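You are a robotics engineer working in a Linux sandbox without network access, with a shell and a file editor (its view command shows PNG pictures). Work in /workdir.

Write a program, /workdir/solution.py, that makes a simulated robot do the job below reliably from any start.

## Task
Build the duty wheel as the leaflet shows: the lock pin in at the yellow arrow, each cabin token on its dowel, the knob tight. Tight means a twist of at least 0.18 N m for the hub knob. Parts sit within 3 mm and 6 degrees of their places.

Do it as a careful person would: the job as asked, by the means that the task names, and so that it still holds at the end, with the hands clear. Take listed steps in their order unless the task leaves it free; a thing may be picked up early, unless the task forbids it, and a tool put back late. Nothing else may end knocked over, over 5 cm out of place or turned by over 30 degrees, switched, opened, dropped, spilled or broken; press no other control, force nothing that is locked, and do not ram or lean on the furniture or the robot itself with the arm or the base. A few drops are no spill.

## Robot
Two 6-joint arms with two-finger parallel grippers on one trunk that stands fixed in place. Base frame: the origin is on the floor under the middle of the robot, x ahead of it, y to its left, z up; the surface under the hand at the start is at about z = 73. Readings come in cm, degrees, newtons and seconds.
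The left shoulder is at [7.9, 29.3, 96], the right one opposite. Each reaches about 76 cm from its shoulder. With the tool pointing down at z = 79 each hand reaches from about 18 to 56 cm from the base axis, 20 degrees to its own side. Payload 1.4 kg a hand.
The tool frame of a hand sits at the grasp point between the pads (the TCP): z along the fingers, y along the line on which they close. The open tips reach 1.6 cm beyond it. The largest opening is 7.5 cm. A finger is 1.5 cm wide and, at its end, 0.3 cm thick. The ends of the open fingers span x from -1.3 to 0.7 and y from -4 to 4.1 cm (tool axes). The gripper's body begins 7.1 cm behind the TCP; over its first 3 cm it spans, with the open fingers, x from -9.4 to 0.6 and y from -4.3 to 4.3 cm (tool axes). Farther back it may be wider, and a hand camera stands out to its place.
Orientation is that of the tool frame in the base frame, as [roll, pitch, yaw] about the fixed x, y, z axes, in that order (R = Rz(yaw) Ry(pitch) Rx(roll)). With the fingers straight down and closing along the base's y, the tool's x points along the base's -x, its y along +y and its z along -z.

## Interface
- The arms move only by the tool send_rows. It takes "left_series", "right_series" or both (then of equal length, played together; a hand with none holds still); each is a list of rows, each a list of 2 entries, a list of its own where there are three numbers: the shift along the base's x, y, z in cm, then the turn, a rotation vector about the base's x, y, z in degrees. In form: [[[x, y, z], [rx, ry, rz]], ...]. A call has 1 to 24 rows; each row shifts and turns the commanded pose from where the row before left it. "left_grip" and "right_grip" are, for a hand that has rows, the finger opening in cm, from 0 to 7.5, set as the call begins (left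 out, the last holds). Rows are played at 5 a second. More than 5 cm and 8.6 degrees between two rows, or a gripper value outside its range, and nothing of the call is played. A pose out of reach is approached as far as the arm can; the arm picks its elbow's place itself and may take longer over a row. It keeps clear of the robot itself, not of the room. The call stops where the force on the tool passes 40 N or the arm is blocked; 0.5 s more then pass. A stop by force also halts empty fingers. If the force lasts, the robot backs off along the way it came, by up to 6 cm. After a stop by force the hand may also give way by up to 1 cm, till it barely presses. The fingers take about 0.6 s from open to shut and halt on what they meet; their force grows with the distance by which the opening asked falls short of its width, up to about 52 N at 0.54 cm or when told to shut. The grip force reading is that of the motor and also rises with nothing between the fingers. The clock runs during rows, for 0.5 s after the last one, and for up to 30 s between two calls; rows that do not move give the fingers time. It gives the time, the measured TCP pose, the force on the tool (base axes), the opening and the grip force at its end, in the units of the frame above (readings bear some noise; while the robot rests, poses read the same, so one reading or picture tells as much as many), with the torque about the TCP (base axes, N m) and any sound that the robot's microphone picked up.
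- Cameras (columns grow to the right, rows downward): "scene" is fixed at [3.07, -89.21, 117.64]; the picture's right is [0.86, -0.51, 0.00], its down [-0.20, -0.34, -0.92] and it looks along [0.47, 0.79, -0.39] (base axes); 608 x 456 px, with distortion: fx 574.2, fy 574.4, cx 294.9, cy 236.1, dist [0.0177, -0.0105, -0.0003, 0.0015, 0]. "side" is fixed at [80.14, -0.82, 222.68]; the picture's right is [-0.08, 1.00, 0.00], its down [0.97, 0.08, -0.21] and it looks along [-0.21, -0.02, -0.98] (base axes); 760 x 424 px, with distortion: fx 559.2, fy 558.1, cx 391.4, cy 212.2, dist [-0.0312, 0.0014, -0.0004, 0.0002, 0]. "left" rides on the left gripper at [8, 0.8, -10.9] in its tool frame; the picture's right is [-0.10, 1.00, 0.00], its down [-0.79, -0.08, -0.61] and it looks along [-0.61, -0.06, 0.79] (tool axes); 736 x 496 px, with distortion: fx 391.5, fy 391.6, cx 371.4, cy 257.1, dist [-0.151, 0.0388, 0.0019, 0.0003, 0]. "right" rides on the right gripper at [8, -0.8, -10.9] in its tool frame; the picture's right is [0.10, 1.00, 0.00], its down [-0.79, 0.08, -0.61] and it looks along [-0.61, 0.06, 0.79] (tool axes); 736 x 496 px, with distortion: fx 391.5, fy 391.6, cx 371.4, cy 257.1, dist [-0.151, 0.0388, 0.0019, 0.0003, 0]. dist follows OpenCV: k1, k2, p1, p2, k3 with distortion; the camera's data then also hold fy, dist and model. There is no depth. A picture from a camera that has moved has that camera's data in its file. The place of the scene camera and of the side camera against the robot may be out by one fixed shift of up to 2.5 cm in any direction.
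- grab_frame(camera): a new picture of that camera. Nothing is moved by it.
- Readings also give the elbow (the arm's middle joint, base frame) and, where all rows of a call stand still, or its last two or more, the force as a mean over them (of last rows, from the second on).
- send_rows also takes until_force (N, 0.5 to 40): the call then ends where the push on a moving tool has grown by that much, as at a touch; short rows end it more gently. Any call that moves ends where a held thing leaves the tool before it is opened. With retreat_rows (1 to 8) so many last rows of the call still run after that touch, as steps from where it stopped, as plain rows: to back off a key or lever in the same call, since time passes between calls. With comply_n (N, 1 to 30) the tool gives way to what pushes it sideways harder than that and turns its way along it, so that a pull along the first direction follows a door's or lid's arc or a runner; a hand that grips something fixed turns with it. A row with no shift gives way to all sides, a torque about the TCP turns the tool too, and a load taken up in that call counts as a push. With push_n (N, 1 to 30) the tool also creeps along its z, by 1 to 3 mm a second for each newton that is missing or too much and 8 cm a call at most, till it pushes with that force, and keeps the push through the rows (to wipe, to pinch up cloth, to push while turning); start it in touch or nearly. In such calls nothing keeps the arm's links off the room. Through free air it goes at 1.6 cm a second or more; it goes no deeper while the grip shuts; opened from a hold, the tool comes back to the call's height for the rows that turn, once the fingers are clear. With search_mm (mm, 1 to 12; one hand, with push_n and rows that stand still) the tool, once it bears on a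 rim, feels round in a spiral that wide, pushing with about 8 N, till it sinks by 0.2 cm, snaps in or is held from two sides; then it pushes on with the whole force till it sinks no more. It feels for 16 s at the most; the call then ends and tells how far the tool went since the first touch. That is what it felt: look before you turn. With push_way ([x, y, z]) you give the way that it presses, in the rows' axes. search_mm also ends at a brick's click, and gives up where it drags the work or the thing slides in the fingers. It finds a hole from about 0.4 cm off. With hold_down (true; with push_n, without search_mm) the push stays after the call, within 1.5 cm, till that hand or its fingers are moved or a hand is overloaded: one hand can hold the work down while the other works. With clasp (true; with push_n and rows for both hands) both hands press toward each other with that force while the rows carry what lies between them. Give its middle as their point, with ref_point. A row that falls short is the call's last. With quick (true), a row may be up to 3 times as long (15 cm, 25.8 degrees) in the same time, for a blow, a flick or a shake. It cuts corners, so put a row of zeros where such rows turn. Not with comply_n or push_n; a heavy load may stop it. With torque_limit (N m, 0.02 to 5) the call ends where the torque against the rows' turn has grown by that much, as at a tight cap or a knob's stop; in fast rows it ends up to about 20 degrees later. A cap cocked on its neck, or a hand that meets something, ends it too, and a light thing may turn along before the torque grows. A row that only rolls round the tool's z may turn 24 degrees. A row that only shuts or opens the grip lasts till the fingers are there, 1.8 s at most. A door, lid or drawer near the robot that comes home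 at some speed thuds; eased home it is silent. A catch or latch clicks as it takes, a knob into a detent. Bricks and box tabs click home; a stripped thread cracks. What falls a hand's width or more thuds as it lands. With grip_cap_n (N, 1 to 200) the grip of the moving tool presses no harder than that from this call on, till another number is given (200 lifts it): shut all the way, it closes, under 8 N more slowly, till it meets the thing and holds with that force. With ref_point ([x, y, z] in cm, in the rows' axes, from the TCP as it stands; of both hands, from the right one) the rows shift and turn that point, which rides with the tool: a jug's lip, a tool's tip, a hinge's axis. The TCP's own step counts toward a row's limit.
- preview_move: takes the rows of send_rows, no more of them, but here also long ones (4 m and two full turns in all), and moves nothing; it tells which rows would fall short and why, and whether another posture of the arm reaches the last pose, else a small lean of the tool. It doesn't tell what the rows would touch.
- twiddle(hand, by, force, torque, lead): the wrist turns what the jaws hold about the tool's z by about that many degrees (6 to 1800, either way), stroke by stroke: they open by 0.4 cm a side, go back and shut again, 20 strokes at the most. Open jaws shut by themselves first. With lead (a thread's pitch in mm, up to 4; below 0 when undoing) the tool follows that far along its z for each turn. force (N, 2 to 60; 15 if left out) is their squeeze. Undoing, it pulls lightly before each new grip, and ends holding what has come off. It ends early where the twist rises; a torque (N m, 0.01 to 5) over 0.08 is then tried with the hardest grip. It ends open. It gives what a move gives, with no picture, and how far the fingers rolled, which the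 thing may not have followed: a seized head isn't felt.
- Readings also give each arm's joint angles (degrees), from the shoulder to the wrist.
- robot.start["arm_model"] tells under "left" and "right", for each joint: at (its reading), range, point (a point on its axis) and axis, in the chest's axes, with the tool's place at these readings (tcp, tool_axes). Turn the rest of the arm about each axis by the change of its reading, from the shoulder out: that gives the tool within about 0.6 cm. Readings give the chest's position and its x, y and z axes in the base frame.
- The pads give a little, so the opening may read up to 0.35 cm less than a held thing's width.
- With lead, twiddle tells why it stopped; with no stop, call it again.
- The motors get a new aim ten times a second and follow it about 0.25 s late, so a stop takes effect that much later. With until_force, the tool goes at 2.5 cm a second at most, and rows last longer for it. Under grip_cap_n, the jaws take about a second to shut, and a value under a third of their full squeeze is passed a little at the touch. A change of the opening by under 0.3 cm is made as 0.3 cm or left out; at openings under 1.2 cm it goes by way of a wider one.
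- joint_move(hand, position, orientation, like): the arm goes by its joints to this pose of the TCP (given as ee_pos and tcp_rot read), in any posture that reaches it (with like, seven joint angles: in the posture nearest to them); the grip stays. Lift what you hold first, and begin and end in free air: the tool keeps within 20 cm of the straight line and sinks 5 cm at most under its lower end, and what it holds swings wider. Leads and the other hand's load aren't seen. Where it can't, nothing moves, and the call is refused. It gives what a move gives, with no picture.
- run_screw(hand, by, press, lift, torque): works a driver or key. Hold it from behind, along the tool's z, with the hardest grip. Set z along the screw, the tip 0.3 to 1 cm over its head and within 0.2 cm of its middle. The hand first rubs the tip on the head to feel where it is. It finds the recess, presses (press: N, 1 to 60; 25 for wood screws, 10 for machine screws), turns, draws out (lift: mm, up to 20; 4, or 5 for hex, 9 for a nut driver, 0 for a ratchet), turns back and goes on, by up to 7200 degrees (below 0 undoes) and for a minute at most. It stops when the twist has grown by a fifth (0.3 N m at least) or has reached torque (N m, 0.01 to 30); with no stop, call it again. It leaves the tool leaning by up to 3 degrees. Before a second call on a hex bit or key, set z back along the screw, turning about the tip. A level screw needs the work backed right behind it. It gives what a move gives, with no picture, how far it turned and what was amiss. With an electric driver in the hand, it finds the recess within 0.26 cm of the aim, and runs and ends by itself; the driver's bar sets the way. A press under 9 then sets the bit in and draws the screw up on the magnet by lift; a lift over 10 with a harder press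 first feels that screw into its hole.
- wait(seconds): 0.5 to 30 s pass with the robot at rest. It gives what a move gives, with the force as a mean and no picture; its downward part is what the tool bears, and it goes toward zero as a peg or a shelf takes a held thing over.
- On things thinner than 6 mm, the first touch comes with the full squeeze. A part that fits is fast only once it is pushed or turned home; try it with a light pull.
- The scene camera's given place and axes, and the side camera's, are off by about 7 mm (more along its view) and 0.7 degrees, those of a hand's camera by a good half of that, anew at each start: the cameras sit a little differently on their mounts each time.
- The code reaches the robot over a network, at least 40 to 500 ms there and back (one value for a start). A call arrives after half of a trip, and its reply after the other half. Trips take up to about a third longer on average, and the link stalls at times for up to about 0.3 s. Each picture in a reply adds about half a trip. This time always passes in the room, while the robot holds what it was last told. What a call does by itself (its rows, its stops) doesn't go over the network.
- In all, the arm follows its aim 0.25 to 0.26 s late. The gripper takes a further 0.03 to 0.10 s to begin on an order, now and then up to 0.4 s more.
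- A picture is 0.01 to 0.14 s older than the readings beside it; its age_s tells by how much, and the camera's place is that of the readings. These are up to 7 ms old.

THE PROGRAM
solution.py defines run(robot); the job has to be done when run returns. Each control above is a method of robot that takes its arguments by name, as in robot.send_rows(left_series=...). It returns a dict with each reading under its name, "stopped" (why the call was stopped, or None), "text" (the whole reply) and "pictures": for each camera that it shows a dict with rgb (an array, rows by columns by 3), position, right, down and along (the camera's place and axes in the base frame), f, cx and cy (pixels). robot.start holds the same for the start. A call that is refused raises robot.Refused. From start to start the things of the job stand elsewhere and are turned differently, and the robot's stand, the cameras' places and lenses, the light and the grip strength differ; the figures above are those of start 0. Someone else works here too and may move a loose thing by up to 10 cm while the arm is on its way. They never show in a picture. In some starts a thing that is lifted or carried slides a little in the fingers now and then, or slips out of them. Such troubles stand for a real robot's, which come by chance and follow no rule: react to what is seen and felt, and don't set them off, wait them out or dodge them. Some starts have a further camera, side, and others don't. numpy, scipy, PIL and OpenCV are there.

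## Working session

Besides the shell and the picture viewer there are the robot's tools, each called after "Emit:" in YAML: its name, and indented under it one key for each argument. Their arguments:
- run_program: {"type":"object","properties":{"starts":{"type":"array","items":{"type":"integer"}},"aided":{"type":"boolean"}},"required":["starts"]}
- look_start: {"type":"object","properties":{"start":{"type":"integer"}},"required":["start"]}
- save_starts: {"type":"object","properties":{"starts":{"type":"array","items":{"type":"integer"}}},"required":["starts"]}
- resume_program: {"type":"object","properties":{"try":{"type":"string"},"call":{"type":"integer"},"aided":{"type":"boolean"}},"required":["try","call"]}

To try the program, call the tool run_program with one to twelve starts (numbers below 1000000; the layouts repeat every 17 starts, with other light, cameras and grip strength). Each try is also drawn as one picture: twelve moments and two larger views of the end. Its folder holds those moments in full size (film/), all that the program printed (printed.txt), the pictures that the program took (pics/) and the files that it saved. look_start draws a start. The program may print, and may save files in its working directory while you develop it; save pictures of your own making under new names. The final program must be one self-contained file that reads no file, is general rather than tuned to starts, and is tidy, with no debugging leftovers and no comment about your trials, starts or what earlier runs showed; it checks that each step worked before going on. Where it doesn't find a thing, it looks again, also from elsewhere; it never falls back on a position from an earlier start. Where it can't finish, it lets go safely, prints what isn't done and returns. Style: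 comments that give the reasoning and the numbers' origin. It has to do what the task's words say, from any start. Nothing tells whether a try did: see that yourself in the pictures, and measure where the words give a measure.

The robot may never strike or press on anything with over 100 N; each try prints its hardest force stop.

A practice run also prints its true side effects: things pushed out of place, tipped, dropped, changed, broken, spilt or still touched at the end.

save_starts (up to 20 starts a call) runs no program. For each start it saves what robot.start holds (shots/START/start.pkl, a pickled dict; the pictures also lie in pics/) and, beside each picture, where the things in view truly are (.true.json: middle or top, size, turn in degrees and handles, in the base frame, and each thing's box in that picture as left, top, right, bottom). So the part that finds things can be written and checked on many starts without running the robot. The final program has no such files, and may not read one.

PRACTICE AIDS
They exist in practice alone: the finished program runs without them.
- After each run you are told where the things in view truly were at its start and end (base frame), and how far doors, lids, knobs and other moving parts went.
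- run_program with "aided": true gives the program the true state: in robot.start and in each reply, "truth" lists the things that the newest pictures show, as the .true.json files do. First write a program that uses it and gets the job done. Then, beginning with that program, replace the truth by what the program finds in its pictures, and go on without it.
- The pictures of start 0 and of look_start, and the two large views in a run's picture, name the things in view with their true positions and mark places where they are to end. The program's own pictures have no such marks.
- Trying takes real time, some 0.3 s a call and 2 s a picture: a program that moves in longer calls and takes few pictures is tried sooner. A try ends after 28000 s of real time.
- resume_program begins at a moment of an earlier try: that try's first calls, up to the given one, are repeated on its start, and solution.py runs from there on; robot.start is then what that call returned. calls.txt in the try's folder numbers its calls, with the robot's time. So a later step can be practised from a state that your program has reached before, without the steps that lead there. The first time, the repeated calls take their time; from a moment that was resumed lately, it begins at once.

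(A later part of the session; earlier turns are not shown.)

```bash
cd /workdir && sed -n 262,300p src/80_work.py; cat src/70_job.py
```

```text
                if norm((foot - entry - shift)[:2]) < 0.2 and abs(foot[2] - entry[2] - 0.7) < 0.35:
                    break
            hand.lower(grasp.held.place, wheel.at(entry + shift), axes, 2.5, sink)
            foot = self.aim(grasp, known)[1]
            if foot[2] < rim - drop:
                return wheel, foot[2], axes
            rim = max(rim, min(foot[2], entry[2] + 0.15))
            trace("MISSED")
        raise Trouble(f"the {name} did not go in")

    def press_home(self, grasp, wheel, height, axes, known):
        """Take an entered part on down, rocking it where it catches; True once it is on its seat."""
        hand, name = grasp.hand, grasp.name
        middle, last, rocks = self.seat(name) * [1, 1, 0], np.inf, 0
        while height > SEAT[name] + 0.3:
            if height < last - 0.25:
                goal = max(height - (1.2 if height > STEP - 0.3 else 4), SEAT[name] - 0.4)
                hand.slide(grasp.held.place, wheel.at(middle + goal * UP), axes, step=0.7)
            elif rocks < 3:
                rocks += 1
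                trace("ROCK")
                # Pressed down, the arm pushes outward too, so the rocking is centred a little inward.
                way = rot_z(hand.bearing(wheel.place))
                place = wheel.at(middle + (height - 0.9) * UP) - way @ [0.15 * rocks, 0, 0]
                hand.follow([hand.reach(grasp.held.place, place + 0.3 * way @ step, axes) for step in ROCKING])
            else:
                return False
            last = height
            height = self.aim(grasp, known)[1][2]
        return True

    def put_on(self, grasp, yaw, known=None):
        """Enter the part and press it home; where it stays stuck, draw it off and begin anew."""
        hand, name = grasp.hand, grasp.name
        for _ in range(4):
            wheel, height, axes = self.enter(grasp, yaw, known)
            if name == "knob" or self.press_home(grasp, wheel, height, axes, known):
                turned = wrap((hand.pose * grasp.held).yaw - wheel.yaw)
                self.release(grasp)


# ------------------------------------------------------------------ the job

ORDER = ["spacer", "disc", "pin", *TOKENS, "collar", "knob"]
# Over the board's top: where each part's foot ends, and the top of the peg or hole that takes it.
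SEAT = {**{name: 1.7 for name in TOKENS}, "spacer": 0.0, "disc": 0.9, "pin": -0.9, "collar": 3.3, "knob": 4.1}
ENTRY = {**{name: 2.58 for name in TOKENS}, "spacer": 5.05, "disc": 5.05, "pin": 1.7, "collar": 5.05, "knob": 5.05}
STEP = 4.0  # where the stud's threaded end widens into its shank
# Spots (x, y) and yaws for the hand cameras, chosen so that their pictures together cover the table.
SWEEP = {"left": [(34, 22, 60), (46, 42, 60), (66, 30, 0), (34, 26, 0), (46, 14, -60), (46, 42, -90)],
         "right": [(66, -30, 60), (46, -42, 60), (46, -30, -60), (26, -30, -60), (50, -42, -90)]}


def patches(mask, least):
    """The cells of each patch of a table map that is at least so many cells wide, the largest first."""
    count, labels = cv2.connectedComponents(cv2.morphologyEx(np.uint8(mask), cv2.MORPH_OPEN, np.ones((least, least))))
    return sorted((GRID[labels == label] for label in range(1, count)), key=len, reverse=True)


class Table:
    """What is known of the things on the table, and the looking that keeps it up to date."""

    def __init__(self, robot):
        self.robot = robot
        self.hands = [Hand(robot, "left"), Hand(robot, "right")]
        self.board, self.surveyed, self.lost = None, False, False
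        self.disc = Pose([0, 0, SEAT["disc"]])  # in the board's frame, once it is on the stud
        self.loose, self.built, self.dropped = {}, [], set()
        self.standing = []  # the leaflet and whatever else is no part of the wheel
        self.bare = np.zeros(GRID.shape[:2], bool)

    # ---- the first look round

    def survey(self):
        """Look at the board and over the table with both hands; calibrate them and find all things."""
        rough = self.board or find_board(fixed_view(self.robot.grab_frame(camera="scene")["pictures"]["scene"]))
        middle = rough.place if rough else np.array([50, 0, BOARD_TOP])  # else look straight ahead
        shots = []
        self.hands[1].glide(PARK["right"])
        for hand in self.hands:
            places = [(middle, *angles) for angles in BOARD_VIEWS]
            places += [([x, y, TABLE], 40, yaw) for x, y, yaw in SWEEP[hand.side]]
            for q in (viewpoint(hand, *place) for place in places):
                if q is not None:
                    hand.glide(q)
                    shots.append((hand, hand.picture(), hand.read))
            hand.glide(PARK[hand.side])
        self.study(shots)
        self.surveyed = True

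    def study(self, shots):
        """A view takes 40 MB once it is analysed, so only the pictures are kept and each view is made as needed."""
        def views(hands=self.hands):
            return (hand.view_of(picture, read) for hand, picture, read in shots if hand in hands)

        for hand in self.hands:
            hand.find_lens([picture for other, picture, _ in shots if other is hand])
            hand.gain = hand.gain * np.median([table_gain(view) for view in views([hand])], axis=0)
        # Three views give a first calibration, with which the board is easily found in the others.
        sightings = {}
        for first in (True, False, False):
            for k, (hand, picture, read) in enumerate(shots):
                if first and sum(entry[0] is hand for entry in sightings.values()) >= 3:
                    continue
                view = hand.view_of(picture, read)
                seen = search_board(view) if first else fit_board(view, self.board)
                if seen and (first or seen.share > 0.8 and seen.count > 180):
                    sightings[k] = hand, read, Pose(view.place, view.axes).inverse() * seen
            if not sightings:
                raise Trouble("the board is nowhere to be seen")
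            self.board = calibrate(self.hands, list(sightings.values()))
        for hand in self.hands:
            if sum(entry[0] is hand for entry in sightings.values()) < 3:
                raise Trouble(f"the {hand.side} camera did not find the board")
        self.note_best(ORDER, views())
        self.map_table(views())

    def note_best(self, names, views):
        """Believe the clearest and nearest sight of each part."""
        found = [(pose.score - 0.002 * norm(pose.place - view.place), name, pose)
                 for view in views for name in names for pose in self.spot(view, name)]
        self.loose.update((name, pose) for _, name, pose in sorted(found, key=lambda entry: entry[0]))

    def spot(self, view, name):
        """Clear sights of a part; shadows, print and other things of its colour score 0.6 at most."""
        found = []
        for level in (TABLE, BOARD_TOP, BOARD_TOP + SEAT["blue"])[:3 if name in self.dropped else 1]:
            poses = [spot_disc(view, level)] if name == "disc" else spot_parts(view, name, level)
            found += [pose for pose in poses if pose and pose.score > 0.72 and self.level_at(pose.place) == level
                      and abs(pose.place[2] - level) < 0.9 and norm(self.board.local(pose.place)[:2]) > 2.5]
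        return sorted(found, key=lambda pose: -pose.score)

    def level_at(self, place):
        across = self.board.local(place)[:2]
        if "disc" in self.built and norm(across) < 10:
            return BOARD_TOP + SEAT["blue"]
        return BOARD_TOP if np.abs(across).max() < 15 else TABLE

    def refresh(self, view):
        """Someone may have moved the loose parts: note those that are now seen elsewhere nearby."""
        for name, last in self.loose.items():
            for pose in self.spot(view, name)[:1]:
                if 2 < norm((pose.place - last.place)[:2]) < 16 and norm(pose.place - view.place) < 45:
                    trace("moved", name, last.place, pose.place)
                    self.loose[name] = pose

    def search(self, name, near):
        """Look for a part round the given place, then over the whole table."""
        spots = []
        if near is not None:
            hand = self.nearest_first(near)[0]
            rounds = [(0, 0, 0), (-8, 0, 0), (8, 0, 0), (0, 0, 70), (0, 0, -70)]
            spots += [(hand, [near[0] + x, near[1] + y, TABLE], 34, yaw) for x, y, yaw in rounds]
        for hand in self.hands[::-1 if name in ("disc", "pin") else 1]:
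            spots += [(hand, [x, y, TABLE], 40, yaw) for x, y, yaw in SWEEP[hand.side]]
            spots += [(hand, self.board.place, 34, yaw) for yaw in (50, -50)]
        for hand, *spot in spots:
            view = self.overlook(hand, *spot)
            if view:
                keep("search " + name, view)
                self.refresh(view)
                self.note_best([name], [view])
                if name in self.loose:
                    return
        raise Trouble(f"the {name} is nowhere to be seen")

    def map_table(self, views):
        """Note where the table is bare, and what else stands on it."""
        count, paper, table = np.zeros((3, *GRID.shape[:2]))
        for view in views:
            white, seen = view.plan(view.mask("paper"), TABLE)
            count += seen
            paper += seen * white
            table += seen * view.plan(view.mask("table"), TABLE)[0]
        self.bare = table > 0.5 * count + 0.1
        other = ~self.bare & (count > 0) & (np.abs(self.board.local(GRID)[..., :2]).max(-1) > 16)
        for name, pose in self.loose.items():
            other &= np.linalg.norm(pose.local(GRID)[..., :2], axis=-1) > (PROFILE[name][0][0] + 1.5) * (name != "pin")
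        near = np.linalg.norm(self.board.local(GRID)[..., :2], axis=-1) < 45
        # The leaflet is the largest white patch; it is 27 cm high and leans back.
        white = patches(other & near & (paper > 0.4 * count + 0.1) & (table < 0.2 * count), 3)
        self.standing = [Solid(cells, TABLE + 27, taper=0.3) for cells in white[:1]]
        # The pin's holder is 6 x 5 cm and 3.2 high; seen aslant it covers up to three times its foot.
        self.standing += [Solid(cells, TABLE + 3.2) for cells in patches(other & near, 7)
                          if 25 < len(cells) * CELL ** 2 < 100 and cells[:, 0].min() > 24]

    def clear_spots(self, name):
        """Bare places in easy reach where a part can be set down for a new grip."""
        radius = PROFILE[name][0][0] + 2.5
        size = 2 * int(radius / CELL) + 1
        bare = cv2.erode(np.uint8(self.bare), cv2.getStructuringElement(cv2.MORPH_ELLIPSE, (size, size)))
        places = GRID[::4, ::4][bare[::4, ::4] > 0] + TABLE * UP
        solids = [solid for solid in self.solids(name) if solid not in BODY]
        places = [place for place in places if place[0] > 26 and clearance(place[None] - UP, solids) > 0
                  and np.abs(self.board.local(place)[:2]).max() > 15 + radius
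                  and all(norm(place - pose.place) > radius + PROFILE[other][0][0] + 1
                          for other, pose in self.loose.items() if other != name)]
        spots = []
        for place in sorted(places, key=lambda place: max(hand.distance(place) for hand in self.hands)):
            if all(norm(place - other) > 7 for other in spots):
                spots.append(place)
        return spots[:8]

    # ---- the wheel as it grows

    def seat(self, name):
        """Where a part's foot belongs, in the board's frame."""
        middle = self.disc.at(dowel_of(name)) if name in TOKENS else self.disc.at(LOCK) if name == "pin" else (0, 0)
        return np.array([middle[0], middle[1], SEAT[name]])

    def solids(self, but=None):
        corners = self.board.at([[x, y, 0] for x in (-15, 15) for y in (-15, 15)])
        solids = BODY + self.standing + [Solid(corners, BOARD_TOP - 0.3)]
        if but not in ("spacer", "disc", "collar", "knob"):
            solids.append(round_solid(self.board, STUD))
        poses = {**self.loose, **{name: self.board * Pose(self.seat(name)) for name in self.built}}
        for name, pose in poses.items():
            if name == "disc":
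                solids += [round_solid(pose, HUB)] * (but not in ("disc", "collar"))
                solids += [round_solid(pose, [(10, 0.5)])] * (but != "disc")
            elif name != but:
                solids.append(round_solid(pose, PROFILE[name]))
        return solids

    def wheel_marks(self, view, pose):
        """Marks of the board and marks of the disc with its tokens, each less those that nearer things hide."""
        hidden, upper = np.zeros_like(view.hidden), []
        parts = {name: PROFILE[name] for name in self.built}
        if "disc" in parts:
            del parts["spacer"]
            parts["disc"] = HUB + [(0.4, 4.15)]  # with the stud
        for name in sorted(parts, key=lambda name: norm(pose.at(self.seat(name)) - view.place)):
            seat = Pose(self.seat(name))
            if name in TOKENS:
                upper += [marks.moved(seat).without(view, pose, hidden) for marks in part_marks(view, pose * seat, name)]
            if name == "disc":
                upper += [marks.moved(self.disc).without(view, pose, hidden) for marks in hub_marks(view, pose * self.disc)]
            hidden = np.maximum(hidden, grown(silhouette(view, pose * seat, parts[name]), 3))
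        if "disc" in parts:
            disc = pose * self.disc
            upper += [marks.moved(self.disc).without(view, pose, hidden)
                      for marks in mounted_rim_marks(view, disc) + face_marks(view, disc)]
            hidden = np.maximum(hidden, grown(silhouette(view, disc, PROFILE["disc"]), 3))
        return [marks.without(view, pose, hidden) for marks in board_marks(view, pose)], upper

    def locate(self, view, covered=None, touched=False):
        """Fit the wheel to a view.  In the pose returned, seat() gives the true places of pegs and holes."""
        pose = board = fit(view, self.board, lambda pose: sum(self.wheel_marks(view, pose), []),
                           [0.6, 0.6, 0.25, 0.4, 0.4, 1.5], (14, 9, 6, 4, 2.5, 2), covered)
        if "disc" in self.built:  # it has two degrees of play on the pin, and tips by three under a touch
            pose = fit(view, board, lambda pose: self.wheel_marks(view, pose)[1],
                       [0.2] * 3 + [2] * 3 if touched else [0.1, 0.1, 0.05, 0.2, 0.2, 2], (18, 12, 8, 5, 3, 2), covered)
        keep("wheel", view, pose)
        if pose.share < 0.5 or pose.count < 30:
            self.lost = True
            raise Trouble("the board is not where it was")
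        if board.share > 0.7:
            self.board = Pose([*board.place[:2], BOARD_TOP], rot_z(board.yaw))
        return pose

    def overlook(self, hand, place, distance, yaw=0.0):
        """A view of a place from a comfortable distance; None if this hand cannot get one."""
        q = viewpoint(hand, place, distance, yaw)
        if q is None:
            return None
        self.give_way_to(hand)
        self.travel(hand, q)
        return hand.look()

    def find_wheel(self):
        """Look for the board anew, from farther off."""
        for distance, yaw in ((36, 0), (34, 50), (34, -50), (44, 0)):
            for hand in self.nearest_first(self.board.place):
                view = self.overlook(hand, self.board.place, distance, yaw)
                pose = view and search_board(view, None if "disc" not in self.built else view.mask("cream"))
                if pose and pose.count > 100:
                    self.board = Pose([*pose.place[:2], BOARD_TOP], rot_z(pose.yaw))
                    self.lost = False
                    return
        raise Trouble("the board is nowhere to be seen")

    # ---- getting about

    def nearest_first(self, place):
        return sorted(self.hands, key=lambda hand: hand.distance(place))

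    def park(self, hand):
        if np.abs(hand.q - PARK[hand.side]).max() > 8:
            self.travel(hand, PARK[hand.side])

    def travel(self, hand, q, opening=None, load=None, but=None):
        """Glide to q, by way of poses drawn up toward the parked one if the straight way is not clear."""
        points = hand_points(max(hand.opening, opening or 0))
        if load is not None:
            points = np.vstack([points, load])
        solids = self.solids(but) + [slab(0, 99, TABLE + 2.8)]  # any loose part may have been moved into the way

        def room(path):
            return min(clearance(forward(hand.shoulder, q).at(points), solids) for q in path)

        def drawn_up(q, share):
            return q + share * (PARK[hand.side] - q) * [0, 1, 1, 1, 1, 0]

        wanted, paths = min(2.0, room([hand.q, q]) - 0.3), []
        for share in (0, 0.12, 0.25, 0.5, 1):
            stops = [hand.q, drawn_up(hand.q, share), drawn_up(q, share), q] if share else [hand.q, q]
            path = [step for a, b in zip(stops, stops[1:]) for step in joint_path(a, b)]
            paths.append((room(path), path))
            if paths[-1][0] > wanted:
                break
        hand.follow(max(paths, key=lambda entry: entry[0])[1], opening)

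    def give_way_to(self, hand):
        self.park(self.hands[1 - self.hands.index(hand)])
```

```bash
cd /workdir && cat src/40_hand.py src/50_calibrate.py src/60_plan.py
```

```text
# --------------------------------------------------------------------- hand

# A finger's outline as the hand camera sees it, in tool axes with y from the pad's face.
FINGER = np.array([[0.49, 1.81, -3.59], [0.48, 0.76, -1.04], [0.46, 0.28, 1.7],
                   [0.46, 0.02, 1.76], [-0.9, -0.03, 1.45], [-4.06, 0.13, -2.15]])
TIP = np.array([0.0, 0.0, 1.6])
OPEN = 7.5
# How far (degrees) the command has to lead each joint to move it up or down its range.
# These are first values; each hand goes on to learn its own.
FRICTION = {1: np.array([0.35, 1.3, 0.95, 1.3, 1.0, 0.85]), -1: np.array([0.35, 2.0, 1.05, 1.3, 1.0, 0.85])}
RUN_UP = np.array([0.6, 0.9, 0.9, 0.9, 0.9, 0.9])  # degrees that take up a joint's backlash, with a margin


def lens_mount(side):
    """The pose of a hand camera in its tool frame, as drawn."""
    s = 1 if side == "left" else -1
    u, _, vt = np.linalg.svd([[-0.0977 * s, -0.787, -0.6091], [0.9952, -0.0772 * s, -0.06 * s], [0, -0.6121, 0.7908]])
    return Pose([8, 0.8 * s, -10.9], u @ vt)


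def finger_marks(view, opening):
    pieces = []
    for s in (1, -1):
        corners = (FINGER + [0, opening / 2, 0]) * [1, s, 1]
        for k, count in ((0, 8), (1, 8), (3, 5), (4, 8)):
            a, b = corners[k:k + 2][::s]
            pieces.append(line(0.88 * a + 0.12 * b, 0.12 * a + 0.88 * b, count))
    return [Marks(*joined(pieces), -view.lightness(0), 0.12)]


class Hand:
    """One arm: its true pose from readings and calibration, and moves that allow for its friction."""

    def __init__(self, robot, side):
        self.robot, self.side = robot, side
        self.offsets = np.zeros(6)  # true joint angles less the read ones and the sag
        self.shoulder = true_shoulder(side, self.offsets)
        self.lens = self.mount = lens_mount(side)  # the camera in the tool frame, with and without its calibrated turn
        self.gain = np.ones(3, np.float32)  # balances the camera's colours
        self.lead = {way: values.copy() for way, values in FRICTION.items()}
        self.ways, self.goal = np.ones(6), None
        self.note(robot.start)
        self.command, self.astray = self.as_read(self.q), False

    def note(self, reply):
        """Take in a reply's readings.  The pose is given in finer steps than the angles, so both are used."""
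        a, s = reply[self.side + "_joint angles"], 1 if self.side == "right" else -1
        q = np.array([s * a[0], a[1], a[3], a[4], s * (90 - a[5]), -s * a[6]], float)
        given = Pose(reply[self.side + "_ee_pos"],
                     Rotation.from_euler("xyz", reply[self.side + "_tcp_rot"], degrees=True).as_matrix())
        tool = forward(SHOULDER[self.side], q)
        jacobian = np.transpose([change(tool, forward(SHOULDER[self.side], q + step)) * 100 for step in np.eye(6) / 100])
        weight = np.array([4.0, 4, 4, 1, 1, 1])
        slope, miss = np.vstack([jacobian * weight[:, None], np.eye(6)]), np.r_[change(tool, given) * weight, np.zeros(6)]
        self.read = q + np.linalg.lstsq(slope, miss, rcond=None)[0]
        self.opening = reply[self.side + "_grip_width"]
        self.reply = reply

    def true(self, read):
        return read + self.offsets + sag(read)

    def as_read(self, q):
        """The tool's pose as the robot reads it and takes it as a command, at these true angles."""
        return forward(SHOULDER[self.side], q - self.offsets - sag(q - self.offsets))

    @property
    def q(self):
        return self.true(self.read)

    @property
    def pose(self):
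        return forward(self.shoulder, self.q)

    def bearing(self, place):
        return heading(np.asarray(place) - self.shoulder)

    def distance(self, place):
        return norm((np.asarray(place) - self.shoulder)[:2])

    def joints_for(self, point, place, axes):
        """True joint angles that bring a point of the tool to a place; None if out of range."""
        q = inverse(self.shoulder, place - axes @ point, axes)
        return q if q is not None and (q > Q_LOW).all() and (q < Q_HIGH).all() else None

    # ---- seeing

    def picture(self):
        return self.robot.grab_frame(camera=self.side)["pictures"][self.side]

    def look(self):
        return self.view_of(self.picture(), self.read)

    def view_of(self, picture, read):
        tool = forward(self.shoulder, self.true(read))
        view = View(picture, tool * self.lens)
        hidden = np.zeros_like(view.hidden)
        corners = np.vstack([FINGER[::-1], [[0.4, 2.6, -4.8], [0.4, 2.7, -6.5], [0.4, -0.1, -6.5], [-8, 0, -6.5]]])
        for s in (1, -1):
            finger = tool.at((corners + [0, self.opening / 2, 0]) * [1, s, 1])
            for convex in ([1, 2, 3, 4], [0, 1, 4, 5, 8], [0, 5, 6, 7, 8, 9]):
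                paint(view, hidden, finger[convex])
        hidden[int(view.project(tool.at([0.4, 0, -5.6]))[1]):] = 1  # the gripper's body
        view.hidden = grown(hidden, 4)
        view.rgb *= self.gain
        view.tool = tool
        view.gain, view.picture = self.gain, picture  # DEV
        return view

    def find_lens(self, pictures):
        """The camera sits some millimetres off its drawn place; the open fingers show by how much."""
        drawn, shifts = lens_mount(self.side), []
        for picture in pictures:
            view = View(picture, drawn)
            pose = fit(view, Pose([0, 0, 0]), lambda _: finger_marks(view, OPEN),
                       [0.5] * 3 + [1e-3] * 3, (25, 14, 8, 4, 3))
            shifts.append((pose.share, pose.place))
        shifts.sort(key=lambda entry: -entry[0])
        shift = np.median([shift for _, shift in shifts[:max(3, len(shifts) // 2)]], axis=0)
        self.lens = self.mount = Pose(drawn.place - shift, drawn.axes)

    # ---- moving

    def send(self, commands, opening=None, **options):
        """Play true joint angles as rows, one a row, with more in between where a row would be too long."""
        rows = []
        for q in commands:
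            goal = self.as_read(q)
            way = change(self.command, goal)
            for left in range(int(max(norm(way[:3]) / 4.9, norm(way[3:]) / 8.4)) + 1, 0, -1):
                # Rows are rounded here, so that the command kept here stays that of the robot.
                way = change(self.command, goal) / left
                shift, spin = way[:3].round(2), way[3:].round(1)
                rows.append([shift.tolist(), spin.tolist()])
                self.command = Pose(self.command.place + shift, turn(spin) @ self.command.axes)
        if opening is not None:
            options[self.side + "_grip"] = float(np.clip(opening, 0, OPEN))
        for first in range(0, len(rows), 24):
            self.note(self.robot.send_rows(**{self.side + "_series": rows[first:first + 24]}, **options))
            if self.reply["stopped"] or "out of reach" in self.reply["text"]:
                self.command, self.astray = self.as_read(self.q), True
                raise Trouble(f"the {self.side} arm was stopped: {self.reply['stopped'] or 'out of reach'}")

    @property
    def rest(self):
        """The command in the middle of each joint's dead band, where nothing drives it."""
        return self.q + (FRICTION[1] - FRICTION[-1]) / 2

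    def leads(self, ways):
        return np.where(ways > 0, self.lead[1], -self.lead[-1])

    def follow(self, path, opening=None, **options):
        """Follow true joint angles, each joint led by as much as its friction holds it back."""
        path = np.array(path)
        ways = np.zeros_like(path)
        for joint in range(6):
            # A joint is only driven while it has 0.15 degrees or more to go in one direction.
            steps = np.diff(np.r_[self.q[joint], path[:, joint]])
            row = 0
            for way, run in itertools.groupby(np.sign(steps)):
                count = len(list(run))
                ways[row:row + count, joint] = way * (abs(steps[row:row + count].sum()) > 0.15)
                row += count
        slack = self.rest - self.q
        leads = np.where(ways != 0, self.leads(ways), slack)
        self.send([self.rest + 0.8 * (leads[0] - slack), *(path + leads), path[-1] + leads[-1]], opening, **options)

    def glide(self, q, opening=None):
        """Go straight through joint space, slowing at both ends."""
        self.follow(joint_path(self.q, q), opening)

    def reach(self, point, place, axes):
        """Joints for a pose near one that was planned; where the arm falls short, the hand is pitched to make up for it."""
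        forward_pitch = rot_z(self.bearing(place)) @ [0, -1, 0]
        for more in np.arange(0, 12, 0.25):
            pitched = turn(more * forward_pitch) @ axes
            q = inverse(self.shoulder, place - pitched @ point, pitched)
            if q is not None and q[2] > Q_LOW[2] - 5:
                return q
        raise Trouble("a place is out of reach")

    def slide(self, point, place, axes=None, step=1.5, spin_step=7.5, **options):
        """Take a point of the tool along a straight line, by step (cm) and spin_step (degrees) a row at most."""
        start = self.pose
        spin = np.zeros(3) if axes is None else turn_of(axes @ start.axes.T)
        way = place - start.at(point)
        self.follow([self.reach(point, start.at(point) + way * part, turn(spin * part) @ start.axes)
                     for part in eased(max(norm(way) / step, norm(spin) / spin_step))], **options)

    def twist(self, point, place, axes, by, shift=0.0, step=7.5):
        """From this pose, turn about the vertical through a point of the tool, shifting evenly on the way."""
        self.follow([self.reach(point, place + shift * part, rot_z(by * part) @ axes)
                     for part in eased(abs(by) / step)])

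    def lower(self, point, place, axes, rise, sink=0.0):
        """Bring a point of the tool down to a place from so high above it, and on by sink.

        Friction leaves a joint anywhere in a band of 1 to 3 degrees, but the same run-up
        leaves the fingertips at the same spot to half a millimetre.  So every joint gets one.
        """
        end = self.reach(point, place, axes)
        # A nearly straight elbow only lands true if it is still opening, so that arm comes in aslant.
        slant = UP - rot_z(end[0]) @ [0.35, 0, 0] * (end[2] < 46)

        def joints(height):
            return self.reach(point, place + height * (slant if height > 0 else UP), axes)

        # Joints that the way down hardly turns keep their direction from the last time.
        # They are set back, and catch up in its first 1.2 cm.
        last = end - joints(1.5)
        ways = self.ways = np.where(np.abs(last) > 0.15, np.sign(last), self.ways)
        setback = -ways * np.maximum(RUN_UP - ways * last, 0)
        top = joints(rise) + setback
        there, ahead = self.leads(top - self.q), self.leads(ways)
        rows = [q + there for q in joint_path(self.q, top)]
        rows += [top + there + share * (ahead - there) for share in (0, 0.4, 0.7, 0.9)]
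        rows += [joints(rise - way) + setback * max(1 - way / 1.2, 0) + ahead
                 for way in (rise + sink) * eased((rise + sink) / 0.7)]
        self.send(rows + rows[-1:])
        self.goal = end, point, place

    def learn(self):
        """Add what each joint fell short in the last lower(), if that ended in free air, to its lead."""
        end, point, place = self.goal
        # Half of a small miss is chance; a large one comes from the new posture or load.
        share = np.interp(norm(place - self.pose.at(point)), [0.1, 0.3], [0.55, 0.9])
        for way in (1, -1):
            lead = self.lead[way] + (self.ways == way) * way * share * (end - self.q)
            self.lead[way] = np.clip(lead, FRICTION[way] - 1.3, FRICTION[way] + 1.3)

    def rehearse(self, point, place, axes):
        """Come down as if to this place, but stop 0.7 cm over it and learn from that."""
        self.lower(point, place + 0.7 * UP, axes, 1.8)
        self.learn()

    def settle(self, point, place, axes, rise):
        """Come down round something with open fingers, until the readings are within 3.5 mm of the place."""
        self.rehearse(point, place + (rise - 2.5) * UP, axes)
        for _ in range(4):
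            self.lower(point, place, axes, rise)
            if norm(place - self.pose.at(point)) < 0.35:
                return
            self.learn()
        raise Trouble(f"the {self.side} hand does not get to its place")

    def grip(self, opening, rows=4, **options):
        """Open or shut the fingers with the arm at rest."""
        self.send([self.rest] * rows, opening, **options)

    def shut(self, width, force):
        """Close the fingers with so many newtons; True if they then bear on something of this width."""
        self.grip(0, 4, grip_cap_n=force)
        for _ in range(3):  # now and then they start late
            if self.opening > width + 0.05:
                self.grip(None, 2)
        trace("grip", self.opening, self.reply[self.side + "_grasp_force"])
        return -0.45 < self.opening - width < 0.2  # the pads give up to 0.35 cm

    def regain(self):
        """After a stop the robot's command is only roughly known; a move to a given pose sets it anew."""
        goal = self.as_read(self.rest)
        place, angles = goal.place.round(2), Rotation.from_matrix(goal.axes).as_euler("xyz", degrees=True).round(1)
        self.note(self.robot.joint_move(hand=self.side, position=place.tolist(), orientation=angles.tolist(),
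                                        like=list(self.reply[self.side + "_joint angles"])))
        self.command = Pose(place, Rotation.from_euler("xyz", angles, degrees=True).as_matrix())
        self.lead = {way: values.copy() for way, values in FRICTION.items()}
        self.astray = False


def eased(rows):
    """Shares of a way, row by row: as fast as if it took so many rows, but gentle at both ends."""
    count = int(np.ceil(rows)) + 2
    speed = np.minimum(np.minimum(np.arange(count) + 1, np.arange(count)[::-1] + 0.5) / 2, 1)
    return np.cumsum(speed) / speed.sum()


def joint_path(a, b):
    stops = [forward(0, a + (b - a) * part) for part in np.linspace(0, 1, 6)]
    rows = 5 * max(max(norm(way[:3]) / 4, norm(way[3:]) / 7.5) for way in map(change, stops, stops[1:]))
    return [a + (b - a) * part for part in eased(rows)]


def table_gain(view):
    """Factors that bring the table, the commonest tan colour in front of the robot, to TABLE_RGB."""
    colours, seen = view.plan(view.rgb, TABLE)
    colours = colours[seen & (np.abs(GRID[..., 1]) < 50) & (GRID[..., 0] > 20) & (GRID[..., 0] < 75)]
    r, g, b = colours.T
    tan = colours[(r > 1.05 * g) & (r < 1.5 * g) & (r > 1.3 * b)]
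    return np.float32(TABLE_RGB / np.median(tan, axis=0)) if len(tan) else np.ones(3, np.float32)


# -------------------------------------------------------------- calibration

PARK = {"left": np.array([10.0, 0, 100, 70, 0, 0]), "right": np.array([-15.0, 0, 100, 70, 0, 0])}
# Views of the board that spread over reach, height and wrist angle: distance, yaw, pitch.
BOARD_VIEWS = [(36, 0, 10), (31, 50, 0), (26, 0, -5), (31, -50, 0), (26, -20, 28), (36, 15, 35)]


def viewpoint(hand, target, distance, yaw=0.0, pitch=0.0):
    """Joints that show a target in the picture's upper half, clear of the fingers.

    yaw counts from the target's bearing.  Both angles give way until the pose is in reach.
    """
    sight = hand.lens.place + distance * (rot_y(-18) @ UP)
    choices = sorted(itertools.product(range(0, 61, 10), range(-30, 51, 5)), key=lambda c: c[0] + 1.5 * abs(c[1]))
    for less, more in choices:
        axes = tool_axes(hand.bearing(target) + np.sign(yaw) * max(abs(yaw) - less, 0), pitch + more)
        q = hand.joints_for(sight, np.asarray(target, float), axes)
        # The fingertips stay 4 cm above the stud, and the camera in front of the robot's deck.
        if q is not None and pitch + more < 52:
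            tool = forward(hand.shoulder, q)
            if tool.at(TIP)[2] > 83.5 and tool.at(hand.lens.place)[0] > 19:
                return q
    return None


def calibrate(hands, sightings):
    """Find each joint's offset and each camera's turn on its mount; returns the board's pose.

    A sighting is a hand, its readings and the board's pose in its camera's frame.  The board is
    level and of known height, and all sightings of both hands have to agree on where it is.
    """
    hand, read, seen = sightings[0]
    first = forward(hand.shoulder, hand.true(read)) * hand.lens * seen
    # For each arm: six joint offsets, the camera's turn about the fingers and a small rest shift.
    usual = np.array([1.5, 1.5, 2, 3, 3, 3] + [0.5] * 3 + [0.15] * 3)

    def adopt(x):
        for hand, own in zip(hands, x[3:].reshape(len(hands), -1)):
            hand.offsets, hand.shoulder = own[:6], true_shoulder(hand.side, own[:6]) + own[9:]
            hand.lens = Pose([0, 0, 0], turn(own[6:9])) * hand.mount
        return Pose([*(first.place[:2] + x[:2]), BOARD_TOP], rot_z(first.yaw + x[2]))

    def misses(x):
        board = adopt(x)
        rows = [change(forward(hand.shoulder, hand.true(read)), board * (hand.lens * seen).inverse())
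                for hand, read, seen in sightings]
        # A sighting is good to 1 mm and 0.2 degrees.
        return np.r_[np.ravel(rows / np.repeat([0.1, 0.2], 3)), np.ravel(x[3:].reshape(len(hands), -1) / usual)]

    rough = least_squares(misses, np.zeros(3 + len(usual) * len(hands)))
    solved = least_squares(misses, rough.x, loss="cauchy", f_scale=2)  # now and then a sighting is far out
    trace("calibration", [sum(s[0] is h for s in sightings) for h in hands], (solved.fun[:6 * len(sightings)].reshape(-1, 6) * np.repeat([0.1, 0.2], 3)).std(0), solved.x[3:9], solved.x[15:21])
    return adopt(solved.x)


def fixed_view(picture):
    """The view of a camera that stands in the room; good to some centimetres only."""
    u, _, vt = np.linalg.svd(np.c_[picture["right"], picture["down"], picture["along"]])
    view = View(picture, Pose(picture["position"], u @ vt))
    view.rgb *= table_gain(view)
    return view


# ----------------------------------------------------------------- planning

class Solid:
    """An upright prism over a convex outline: something that the hand has to keep clear of."""

    def __init__(self, corners, top, taper=0.0):
        hull = cv2.convexHull(np.float32(corners)[:, :2].copy())[:, 0].astype(float)
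        sides = np.roll(hull, -1, 0) - hull
        self.normals = sides[:, ::-1] * [1, -1] / np.linalg.norm(sides, axis=1, keepdims=True)
        self.distances = (self.normals * hull).sum(1)
        self.top, self.taper = top, taper

    def gap(self, points):
        beside = (points[:, :2] @ self.normals.T - self.distances).max(1) + self.taper * (points[:, 2] - TABLE)
        return float(np.maximum(beside, points[:, 2] - self.top).min())


def clearance(points, solids):
    return min(solid.gap(points) for solid in solids)


def round_solid(pose, profile):
    return Solid(pose.at(lathe(profile, count=12)), pose.place[2] + profile[-1][1])


def slab(near, far, top):
    return Solid([[near, -99], [far, -99], [far, 99], [near, 99]], top)


# The deck that the arms stand on, and the arms' bases.
BODY = [slab(-20, 16.3, 84.8), slab(-20, 12.5, 100)]
# The robot itself keeps this box round the gripper out of this slab, as preview_move shows.
SHELL, DECK = np.array(list(itertools.product((-9.4, -4.4, 0.6), (-6, 0, 6), (-5, -12)))), slab(-20, 17.2, 86.8)


@functools.lru_cache(maxsize=64)
def hand_points(opening):
    """Points on fingers, gripper body and camera, in tool axes."""
    points = []
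    for z in (1.7, 1.0, 0.3, -0.4, -1.1, -2.2, -3.6, -5.0, -6.5):
        thick = np.interp(-z, [-1.7, 1.04, 3.59, 4.8], [0.3, 0.8, 1.8, 2.6])
        back = np.interp(-z, [-1.7, -1.45, 2.15, 6.5], [-0.2, -0.9, -4.1, -8])
        for x, y in ((0.5, 0), (0.5, thick), (0.25 + back / 2, 0), (0.25 + back / 2, thick), (back, 0), (back, 0.4)):
            points += [(x, s * (y + opening / 2), z) for s in (1, -1)]
    points += itertools.product((-9.4, -4.4, 0.6), (-5, -2.5, 0, 2.5, 5), (-7.1, -12))
    camera = [(2, -9.6), (4, -10.5), (6.3, -10.5), (8, -10.5), (9.7, -9.5), (11.1, -11.4), (7.7, -14)]
    return np.array(points + [(x, y, z) for x, z in camera for y in (-2.9, -1, 1, 2.9)], float)


class Grasp:
    """How a part stands in a hand that is pitched forward, and so has to be pitched to set it down."""

    # Width between the pads, opening to pass over it, and the fingertips' height over the part's foot.
    # The tips go as low as a thin part needs; on the pin they stay above its holder, in or beside which it stands.
    SIZES = {**{name: (4.2, 5.8, 0.35) for name in TOKENS},
             "spacer": (5.0, 6.6, 0.15), "collar": (2.8, 4.4, 0.15), "knob": (3.4, 5.0, 0.45),
             "disc": (3.2, 5.0, 1.15), "pin": (1.8, 3.6, 3.8)}

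    def __init__(self, hand, name, pitch):
        self.hand, self.name, self.pitch = hand, name, pitch
        self.width, self.opening, self.height = self.SIZES[name]
        if pitch > 50 and name == "pin":  # the camera then hangs below the fingertips
            self.height += 0.6
        up = self.axes(0).T @ UP
        # The part's axis crosses the middle of the pad's end; the more the hand is pitched, the
        # nearer that has to be to the corner which then hangs lowest.
        through = TIP + [-0.2 + 0.012 * min(pitch, 47), 0, 0]
        self.foot = through - up * (((through - FINGER) @ up).max() + self.height)
        self.held = None  # the part's pose in the tool frame, while it is in the fingers
        self.measured = False  # whether that pose has been seen since the fingers shut
        self.origin = None  # where and at what yaw it was picked up

    def axes(self, yaw):
        return tool_axes(yaw, self.pitch)

    @property
    def rise(self):
        """Height from which the open fingers come down, clear of the part's top while they still sway."""
        return max(HEIGHT[self.name] - self.height + 1.3, 2.5)

    def stance(self, place, yaw, solids, opening, rise):
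        """Cost of holding the part at this place with the hand at this yaw; infinite if it cannot."""
        axes = self.axes(yaw)
        low = self.hand.joints_for(self.foot, place, axes)
        if low is None or self.hand.joints_for(self.foot, place + rise * UP, axes) is None:
            return np.inf
        points = (hand_points(opening) - self.foot) @ axes.T + place
        # What is behind the fingers should have 0.7 cm more room, for it sways more and is not seen.
        swayed = points - np.outer(hand_points(opening)[:, 2] < -4, 0.7 * UP)
        room = clearance(swayed, solids)
        if swayed[:, 2].min() < TABLE - 0.3 or room < 0.1 and clearance(points, solids) < 0.1:
            return np.inf
        if DECK.gap(self.hand.as_read(low).at(SHELL)) < 0:
            return np.inf
        sight = np.linspace(place + self.height * UP, place + axes @ (self.hand.lens.place - self.foot), 12)
        screened = clearance(sight[2:], solids) < 0
        near_limit = np.maximum(8 - np.minimum(low - Q_LOW, Q_HIGH - low), 0).sum()
        stretch = max(62 - low[2], 0) / 20  # a straight arm aims worse
        aside = wrap(yaw - self.hand.bearing(place)) / 70
        return aside ** 2 + 3 * max(1 - room, 0) ** 2 + 0.04 * near_limit + stretch ** 2 + screened

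    def stances(self, place, solids, opening, rise):
        """Cost and yaw of all stances that serve, cheapest first."""
        yaws = self.hand.bearing(place) + np.r_[-100:101:10, -15:16:10]
        costs = [self.stance(place, yaw, solids, opening, rise) for yaw in yaws]
        return sorted((cost, yaw) for cost, yaw in zip(costs, yaws) if cost < np.inf)


# Leaning back gets the camera clear of the deck; leaning forward adds reach, until it would touch the table.
PITCHES = (-30, -15, 0, 8, 15, 20, 25, 30, 35, 40, 44, 47, 50, 54, 57, 60, 63)
```

```bash
cd /workdir && cat src/30_things.py; cat w/harness.py w/e4.py w/build.sh
```

```text
# ------------------------------------------------------------------- things
# All sizes (cm) are measured from hand-camera pictures.  Round parts are given as
# profiles of (radius, height above their foot).

TOKENS = ["blue", "yellow", "red", "green", "purple", "orange"]  # leaflet: clockwise from the arrow
PROFILE = {name: [(2.08, 0), (2.08, 1.47), (2.05, 1.5)] for name in TOKENS}
PROFILE.update(spacer=[(2.5, 0), (2.5, 0.9)], collar=[(1.38, 0), (1.38, 0.8)],
               knob=[(1.7, 0), (1.7, 1.7), (1.2, 2.2)], pin=[(0.9, 2.6), (0.9, 5.2), (0.6, 5.5)],
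               disc=[(10, 0), (10, 0.8)])
HEIGHT = {**{name: profile[-1][1] for name, profile in PROFILE.items()}, "disc": 2.4}
COLOUR = {**{name: name for name in TOKENS},
          "spacer": "black", "knob": "black", "collar": "brass", "pin": "red", "disc": "cream"}
HUB = [(1.6, 0.8), (1.6, 2.4)]
DOWEL = [(0.4, 0.8), (0.4, 1.58), (0.3, 1.68)]
SHANK = [(0.45, 0), (0.45, 2.6)]
BORE = 0.54
BOARD_TOP = TABLE + 1.4  # the board is 1.2 thick and stands on pads
# The board's frame has its origin on its top face and y toward the arrow; in the
# disc's frame y points to the red hole, so the two agree once the disc is locked.
STUD = [(0.5, 0), (0.5, 5.05)]
LOCK = np.array([0, 8.6, 0.0])


def dowel_of(token):
    return rot_z(-30 - 60 * TOKENS.index(token)) @ [0, 6.6, 0]


def board_marks(view, pose, rim_only=False):
    """The board's outline, its five ticks, its arrow and its six holes."""
    eye, key = pose.local(view.place), view.lightness(0)
    marks = []
    for quarter in map(rot_z, range(0, 360, 90)):
        # On a side that faces the camera the outline is the foot, which shadows blur.
        near = (eye @ quarter)[1] > 15
        marks.append(Marks(*line(quarter @ [-14.5, 15, -1.2 * near], quarter @ [14.5, 15, -1.2 * near], 40),
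                           key, 0.1, 0.3 if near else 1.0))
    if rim_only:
        return marks
    printed = []
    for sixth in map(rot_z, range(60, 360, 60)):
        printed += [line(sixth @ [0.1, 10.4, 0], sixth @ [0.1, 14.45, 0], 11),
                    line(sixth @ [-0.1, 14.45, 0], sixth @ [-0.1, 10.4, 0], 11),
                    line(sixth @ [0.03, 14.6, 0], sixth @ [-0.03, 14.6, 0], 3),
                    line(sixth @ [-0.03, 10.26, 0], sixth @ [0.03, 10.26, 0], 3)]
    arrow = np.array([[0, 10.42, 0], [1.8, 14.38, 0], [-1.8, 14.38, 0]])
    for a, b in zip(arrow, np.roll(arrow, -1, 0)):
        printed.append(line(0.9 * a + 0.1 * b, 0.1 * a + 0.9 * b, 12))
    holes = [circle(0.6, 0, 10, (rot_z(a) @ LOCK)[:2]) for a in range(0, 360, 60)]
    return marks + [Marks(*joined(printed), key, 0.1), Marks(*joined(holes), -key, 0.1, 0.3)]


def rim_marks(view):
    """The edge of the disc's cream face."""
    return [Marks(*circle(10, 0.8, 150), view.lightness(2), 0.12)]


def mounted_rim_marks(view, pose):
    """The disc's outline on the board.  Its side may be lit like its face, but is never green."""
    points, tangents = circle(10, 0.8, 150)
    near = points[:, :2] @ pose.local(view.place)[:2] > 100
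    return [Marks(points[~near], tangents[~near], view.lightness(2), 0.12),
            Marks(points[near] * [1, 1, 0], tangents[near], view.channels()[0], 0.08)]


def face_marks(view, pose):
    """The red ring and the dowels, which are warmer in colour than the face."""
    warmth = view.lightness(0) - view.lightness(2)
    dowels = joined([outline(view, pose, DOWEL, dowel_of(name)[:2]) for name in TOKENS])
    return [Marks(*circle(1.04, 0.8, 24, LOCK[:2]), warmth, 0.2), Marks(*dowels, warmth, 0.08)]


def hub_marks(view, pose):
    return [Marks(*outline(view, pose, HUB), view.lightness(0) - view.lightness(2), 0.08)]


def disc_marks(view, pose):
    bore = Marks(*circle(BORE, 2.4, 16), -view.lightness(0), 0.2)
    return rim_marks(view) + face_marks(view, pose) + hub_marks(view, pose) + [bore]


def part_marks(view, pose, name):
    """The outline of a small part, found where its colour ends."""
    points, tangents = outline(view, pose, PROFILE[name], spacing=2.5)
    shown = points[:, 2] < 5.45  # seen aslant, the pin's flat top mirrors what lies behind it
    return [Marks(points[shown], tangents[shown], view.contrast(COLOUR[name]), 0.13)]


def find_board(view):
    """Rough pose of the board, up to quarter turns, as the best fitting dark green square."""
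    green, seen = view.plan(view.mask("board"), BOARD_TOP)
    evidence = np.float32((2 * green - 1) * seen)
    steps = np.arange(-24, 24.1, CELL)
    cells = np.stack(np.meshgrid(steps, steps, [0.0]), -1)[:, :, 0]
    best = (0, None)
    for yaw in range(0, 90, 3):
        extent = np.abs(cells @ rot_z(yaw)).max(-1)
        # The middle counts for nothing, because the disc may lie there.
        template = (extent < 15) * (np.linalg.norm(cells, axis=-1) > 10.5) - 1.0 * (extent > 15) * (extent < 17)
        _, score, _, (column, row) = cv2.minMaxLoc(cv2.filter2D(evidence, -1, np.float32(template),
                                                                borderType=cv2.BORDER_CONSTANT))
        if score > best[0]:
            best = (score, Pose(GRID[row, column] + BOARD_TOP * UP, rot_z(yaw)))
    return best[1] if best[0] * CELL ** 2 > 150 else None  # a whole board scores about 700 cm^2


def fit_board(view, guess, covered=None):
    """Exact pose of the board from a guess that is good to some 2 cm and 5 degrees."""
    leeway = [2, 2, 1.5, 3, 3, 4]
    rough = fit(view, guess, lambda pose: board_marks(view, pose, True), leeway, (30, 18, 10), covered)
    # That wide search can catch the leaflet's edge behind the board's, so the guess gets a try of its own.
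    return max((fit(view, start, lambda pose: board_marks(view, pose), leeway, (10, 7, 4, 2.5, 2), covered)
                for start in (guess, rough)), key=lambda pose: pose.count)


def search_board(view, covered=None):
    """Exact pose of the board with no guess.  Only the arrow tells a half turn, so it has to be in view."""
    for tilt in (0, 4, -4):  # until it is calibrated, a camera may look higher or lower by that much
        frame = Pose(view.place, turn(tilt * view.axes[:, 0])) * Pose(-view.place)
        tilted = view.within(frame)
        rough = find_board(tilted)
        if rough is not None:
            fits = [fit_board(tilted, Pose(rough.place, rot_z(a) @ rough.axes), covered) for a in range(0, 360, 90)]
            best = max(fits, key=lambda pose: pose.count + 200 * arrow_share(tilted, pose))
            if best.share > 0.8 and best.count > 100 and arrow_share(tilted, best) > 0.3:
                return frame * best
    return None


def arrow_share(view, pose):
    inside = pose.at([[x, y, 0] for x in (-0.4, 0, 0.4) for y in (12.2, 13, 13.8)])
    return float((sample(view.mask("yellow"), view.project(inside)) * view.sees(inside)).mean())


def silhouette(view, pose, profile, middle=(0, 0)):
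    return paint(view, np.zeros_like(view.hidden), pose.at(lathe(profile, middle, 24)))


def likeness(view, pose, name):
    """From 0 to 1: how well the part's colour fills its outline and stops there."""
    inside = silhouette(view, pose, PROFILE[name])
    band = grown(inside, 5) - grown(inside, 2)
    free, colour = 1 - view.hidden, view.mask(COLOUR[name])
    whole = view.sees(pose.at(lathe(PROFILE[name], count=24))).mean()
    if whole < 0.5 or not (band * free).any():
        return 0.0
    filled = (colour * inside * free).sum() / max((inside * free).sum(), 1)
    spilt = (colour * band * free).sum() / (band * free).sum()
    return float(min(filled / 0.6, 1) * (1 - 0.6 * spilt) * pose.share * min(whole / 0.8, 1))  # lettering takes up to 40 %


def fit_part(view, guess, name, leeway=1.0, reaches=(8, 5, 3, 2), covered=None):
    """A part that stands upright on a level which the arm knows to 2 mm."""
    pose = fit(view, guess, lambda pose: part_marks(view, pose, name), [leeway, leeway, 0.2, 0.3, 0.3, 1], reaches, covered)
    pose.score = likeness(view, pose, name)
    return pose


def spot_parts(view, name, level=TABLE):
    """All patches that could be this part standing on that level, best first."""
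    mask = np.uint8(view.mask(COLOUR[name]) * (1 - view.hidden))
    mask = cv2.morphologyEx(cv2.morphologyEx(mask, cv2.MORPH_OPEN, np.ones((2, 2))), cv2.MORPH_CLOSE, np.ones((5, 5)))
    _, _, stats, middles = cv2.connectedComponentsWithStats(mask)
    height = (PROFILE[name][0][1] + PROFILE[name][-1][1]) / 2
    found = []
    for area, middle in zip(stats[1:, cv2.CC_STAT_AREA], middles[1:]):
        place = view.on_level(middle, level + height) if area > 40 else None
        if place is not None and on_table(place):
            guess = Pose(place - height * UP)
            if 0.3 < area / max(silhouette(view, guess, PROFILE[name]).sum(), 1) < 2.2:
                found.append(fit_part(view, guess, name))
    return sorted(found, key=lambda pose: -pose.score)


def on_table(place):
    """Within the stretch that the arms can work on."""
    return 14 < place[0] < 88 and abs(place[1]) < 66


def fit_disc(view, guess, leeway=(2, 2, 0.3, 0.5, 0.5, 5), covered=None):
    rough = fit(view, guess, lambda _: rim_marks(view), leeway, (25, 12, 6), covered)
    return fit(view, rough, lambda pose: disc_marks(view, pose), leeway, (8, 5, 3, 2), covered)


def spot_disc(view, level=TABLE):
    """The disc as a cream circle, turned to where its rim shows the red ring."""
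    cream, seen = view.plan(view.mask("cream"), level + 0.8)
    steps = np.arange(-13, 13.1, CELL)
    radius = np.hypot(*np.meshgrid(steps, steps))
    template = np.float32(1.0 * (radius < 10) - 1.0 * (radius > 10) * (radius < 13))
    match = cv2.filter2D(np.float32((2 * cream - 1) * seen), -1, template, borderType=cv2.BORDER_CONSTANT)
    _, score, _, (column, row) = cv2.minMaxLoc(match)
    if score * CELL ** 2 < 230:  # a whole disc scores about 500 cm^2
        return None
    rough = fit(view, Pose(GRID[row, column] + level * UP), lambda _: rim_marks(view),
                [2, 2, 0.3, 0.5, 0.5, 1], (20, 10, 5, 3))
    ring = circle(0.82, 0.8, 16, LOCK[:2])[0]
    yaws = np.arange(0, 360, 1.5)
    redness = [sample(view.mask("red"), view.project(rough.at(ring @ rot_z(a).T))).mean() for a in yaws]
    if max(redness) < 0.3:
        return None
    pose = fit_disc(view, Pose(rough.place, rough.axes @ rot_z(yaws[np.argmax(redness)])))
    pose.score = pose.share
    return pose


# ======== development harness
import pickle, os, sys, time, traceback
np.set_printoptions(precision=2, suppress=True, linewidth=200)
class Proxy:
    calls=0; t=0; log=None; pics=0
    def __init__(s,robot): Proxy.robot=robot; s.start=robot.start; s.Refused=robot.Refused
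    def __getattr__(s,n):
        if n.startswith('__'): raise AttributeError(n)
        f=getattr(Proxy.robot,n)
        def call(**k):
            r=f(**k); Proxy.calls+=1; Proxy.t=r.get('t',Proxy.t)
            if n=='grab_frame': Proxy.pics+=1
            if r.get('truth'): TRUTH.update({t['name']:t for t in r['truth']})
            return r
        return call
    def __reduce__(s): return (_proxy,())
TRUTH={}
def _proxy(): return Proxy.me
def trace(*a):
    if Proxy.log is None: Proxy.log=open('trace.txt','w')
    f=lambda x: f'{x:.2f}' if isinstance(x,(float,np.floating)) else str(x)
    print(f'[{Proxy.calls} {Proxy.t:.0f}s]',*map(f,a),file=Proxy.log,flush=True)
def keep(tag,v,*poses):
    if Proxy.log is None: return
    os.makedirs('dbg',exist_ok=True)
    if not hasattr(v,'dbg'):
        v.dbg=np.ascontiguousarray(np.uint8(v.rgb.clip(0,255))[:,:,::-1]); v.tag=f'{Proxy.calls:04d}'
        cs,_=cv2.findContours(np.uint8(v.hidden>.5),cv2.RETR_LIST,cv2.CHAIN_APPROX_NONE); cv2.drawContours(v.dbg,cs,-1,(0,200,200),1)
        pickle.dump(dict(pic=v.picture,place=v.place,axes=v.axes,tool=(v.tool.place,v.tool.axes),hidden=np.packbits(v.hidden>.5),gain=v.gain),open(f'dbg/{v.tag}.pkl','wb')) if SAVE_RAW else None
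    for q in poses:
        if q is None or not hasattr(q,'rows'): continue
        for r,m in zip(q.rows,q.miss):
            x,y=np.int32(r[3:5]+.5); cv2.rectangle(v.dbg,(int(x),int(y)),(int(x)+1,int(y)),(0,255,0) if r[7] and abs(m)<1.2 else (0,0,255) if r[7] else (255,0,0),-1)
    v.txt=getattr(v,'txt',0)+1; cv2.putText(v.dbg,f'{v.tag} {tag}',(5,495-14*v.txt),0,.45,(255,255,255))
    cv2.imwrite(f'dbg/{v.tag}.jpg',v.dbg,[cv2.IMWRITE_JPEG_QUALITY,93])
SAVE_RAW=True
def checkpoint(job,tag):
    for h in job.hands: h.reply={k:v for k,v in h.reply.items() if k not in('pictures','truth')}
    def dump(o):
        if isinstance(o,Pose): return ('P',o.place,o.axes)
        if isinstance(o,(Hand,Solid,Grasp)): return ('O',type(o).__name__,{k:dump(v) for k,v in o.__dict__.items() if k!='robot' and k!='hand'})
        if isinstance(o,dict): return {k:dump(v) for k,v in o.items()}
        if isinstance(o,list): return [dump(v) for v in o]
        return o
    pickle.dump((Proxy.calls,dump({k:v for k,v in job.__dict__.items() if k!='robot'})),open(f'state_{tag}.pkl','wb')); trace('CHECKPOINT',tag)
def restore(cls,robot,path):
    def load(o):
        if isinstance(o,tuple) and len(o)==3 and isinstance(o[0],str) and o[0]=='P': return Pose(o[1],o[2])
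        if isinstance(o,tuple) and len(o)==3 and isinstance(o[0],str) and o[0]=='O':
            x=object.__new__(globals()[o[1]]); x.__dict__.update(load(o[2]))
            if o[1]=='Hand': x.robot=robot
            return x
        if isinstance(o,dict): return {k:load(v) for k,v in o.items()}
        if isinstance(o,list): return [load(v) for v in o]
        return o
    Proxy.calls,d=pickle.load(open(path,'rb')); job=cls(robot) if robot is not None and False else object.__new__(cls)
    job.__dict__.update(load(d)); job.robot=robot
    return job
def guarded(f):
    def run(robot):
        robot=Proxy.me=Proxy(robot)
        try: f(robot)
        except Exception as e:
            trace('CRASH',traceback.format_exc()); print('CRASH',e)
    return run


@guarded
def run(robot):
    job=Job(robot); job.build(); job.finish()
    trace('FINISHED' if job.audited else 'GIVE UP')
#!/bin/bash
# usage: build.sh [dev file]  -> solution.py (with harness) ; always writes w/sol.py
cd /workdir
cat src/[0-9]*.py w/harness.py > w/sol.py
if [ -n "$1" ]; then cat w/sol.py "$@" > solution.py; fi
python -m py_compile w/sol.py solution.py
```

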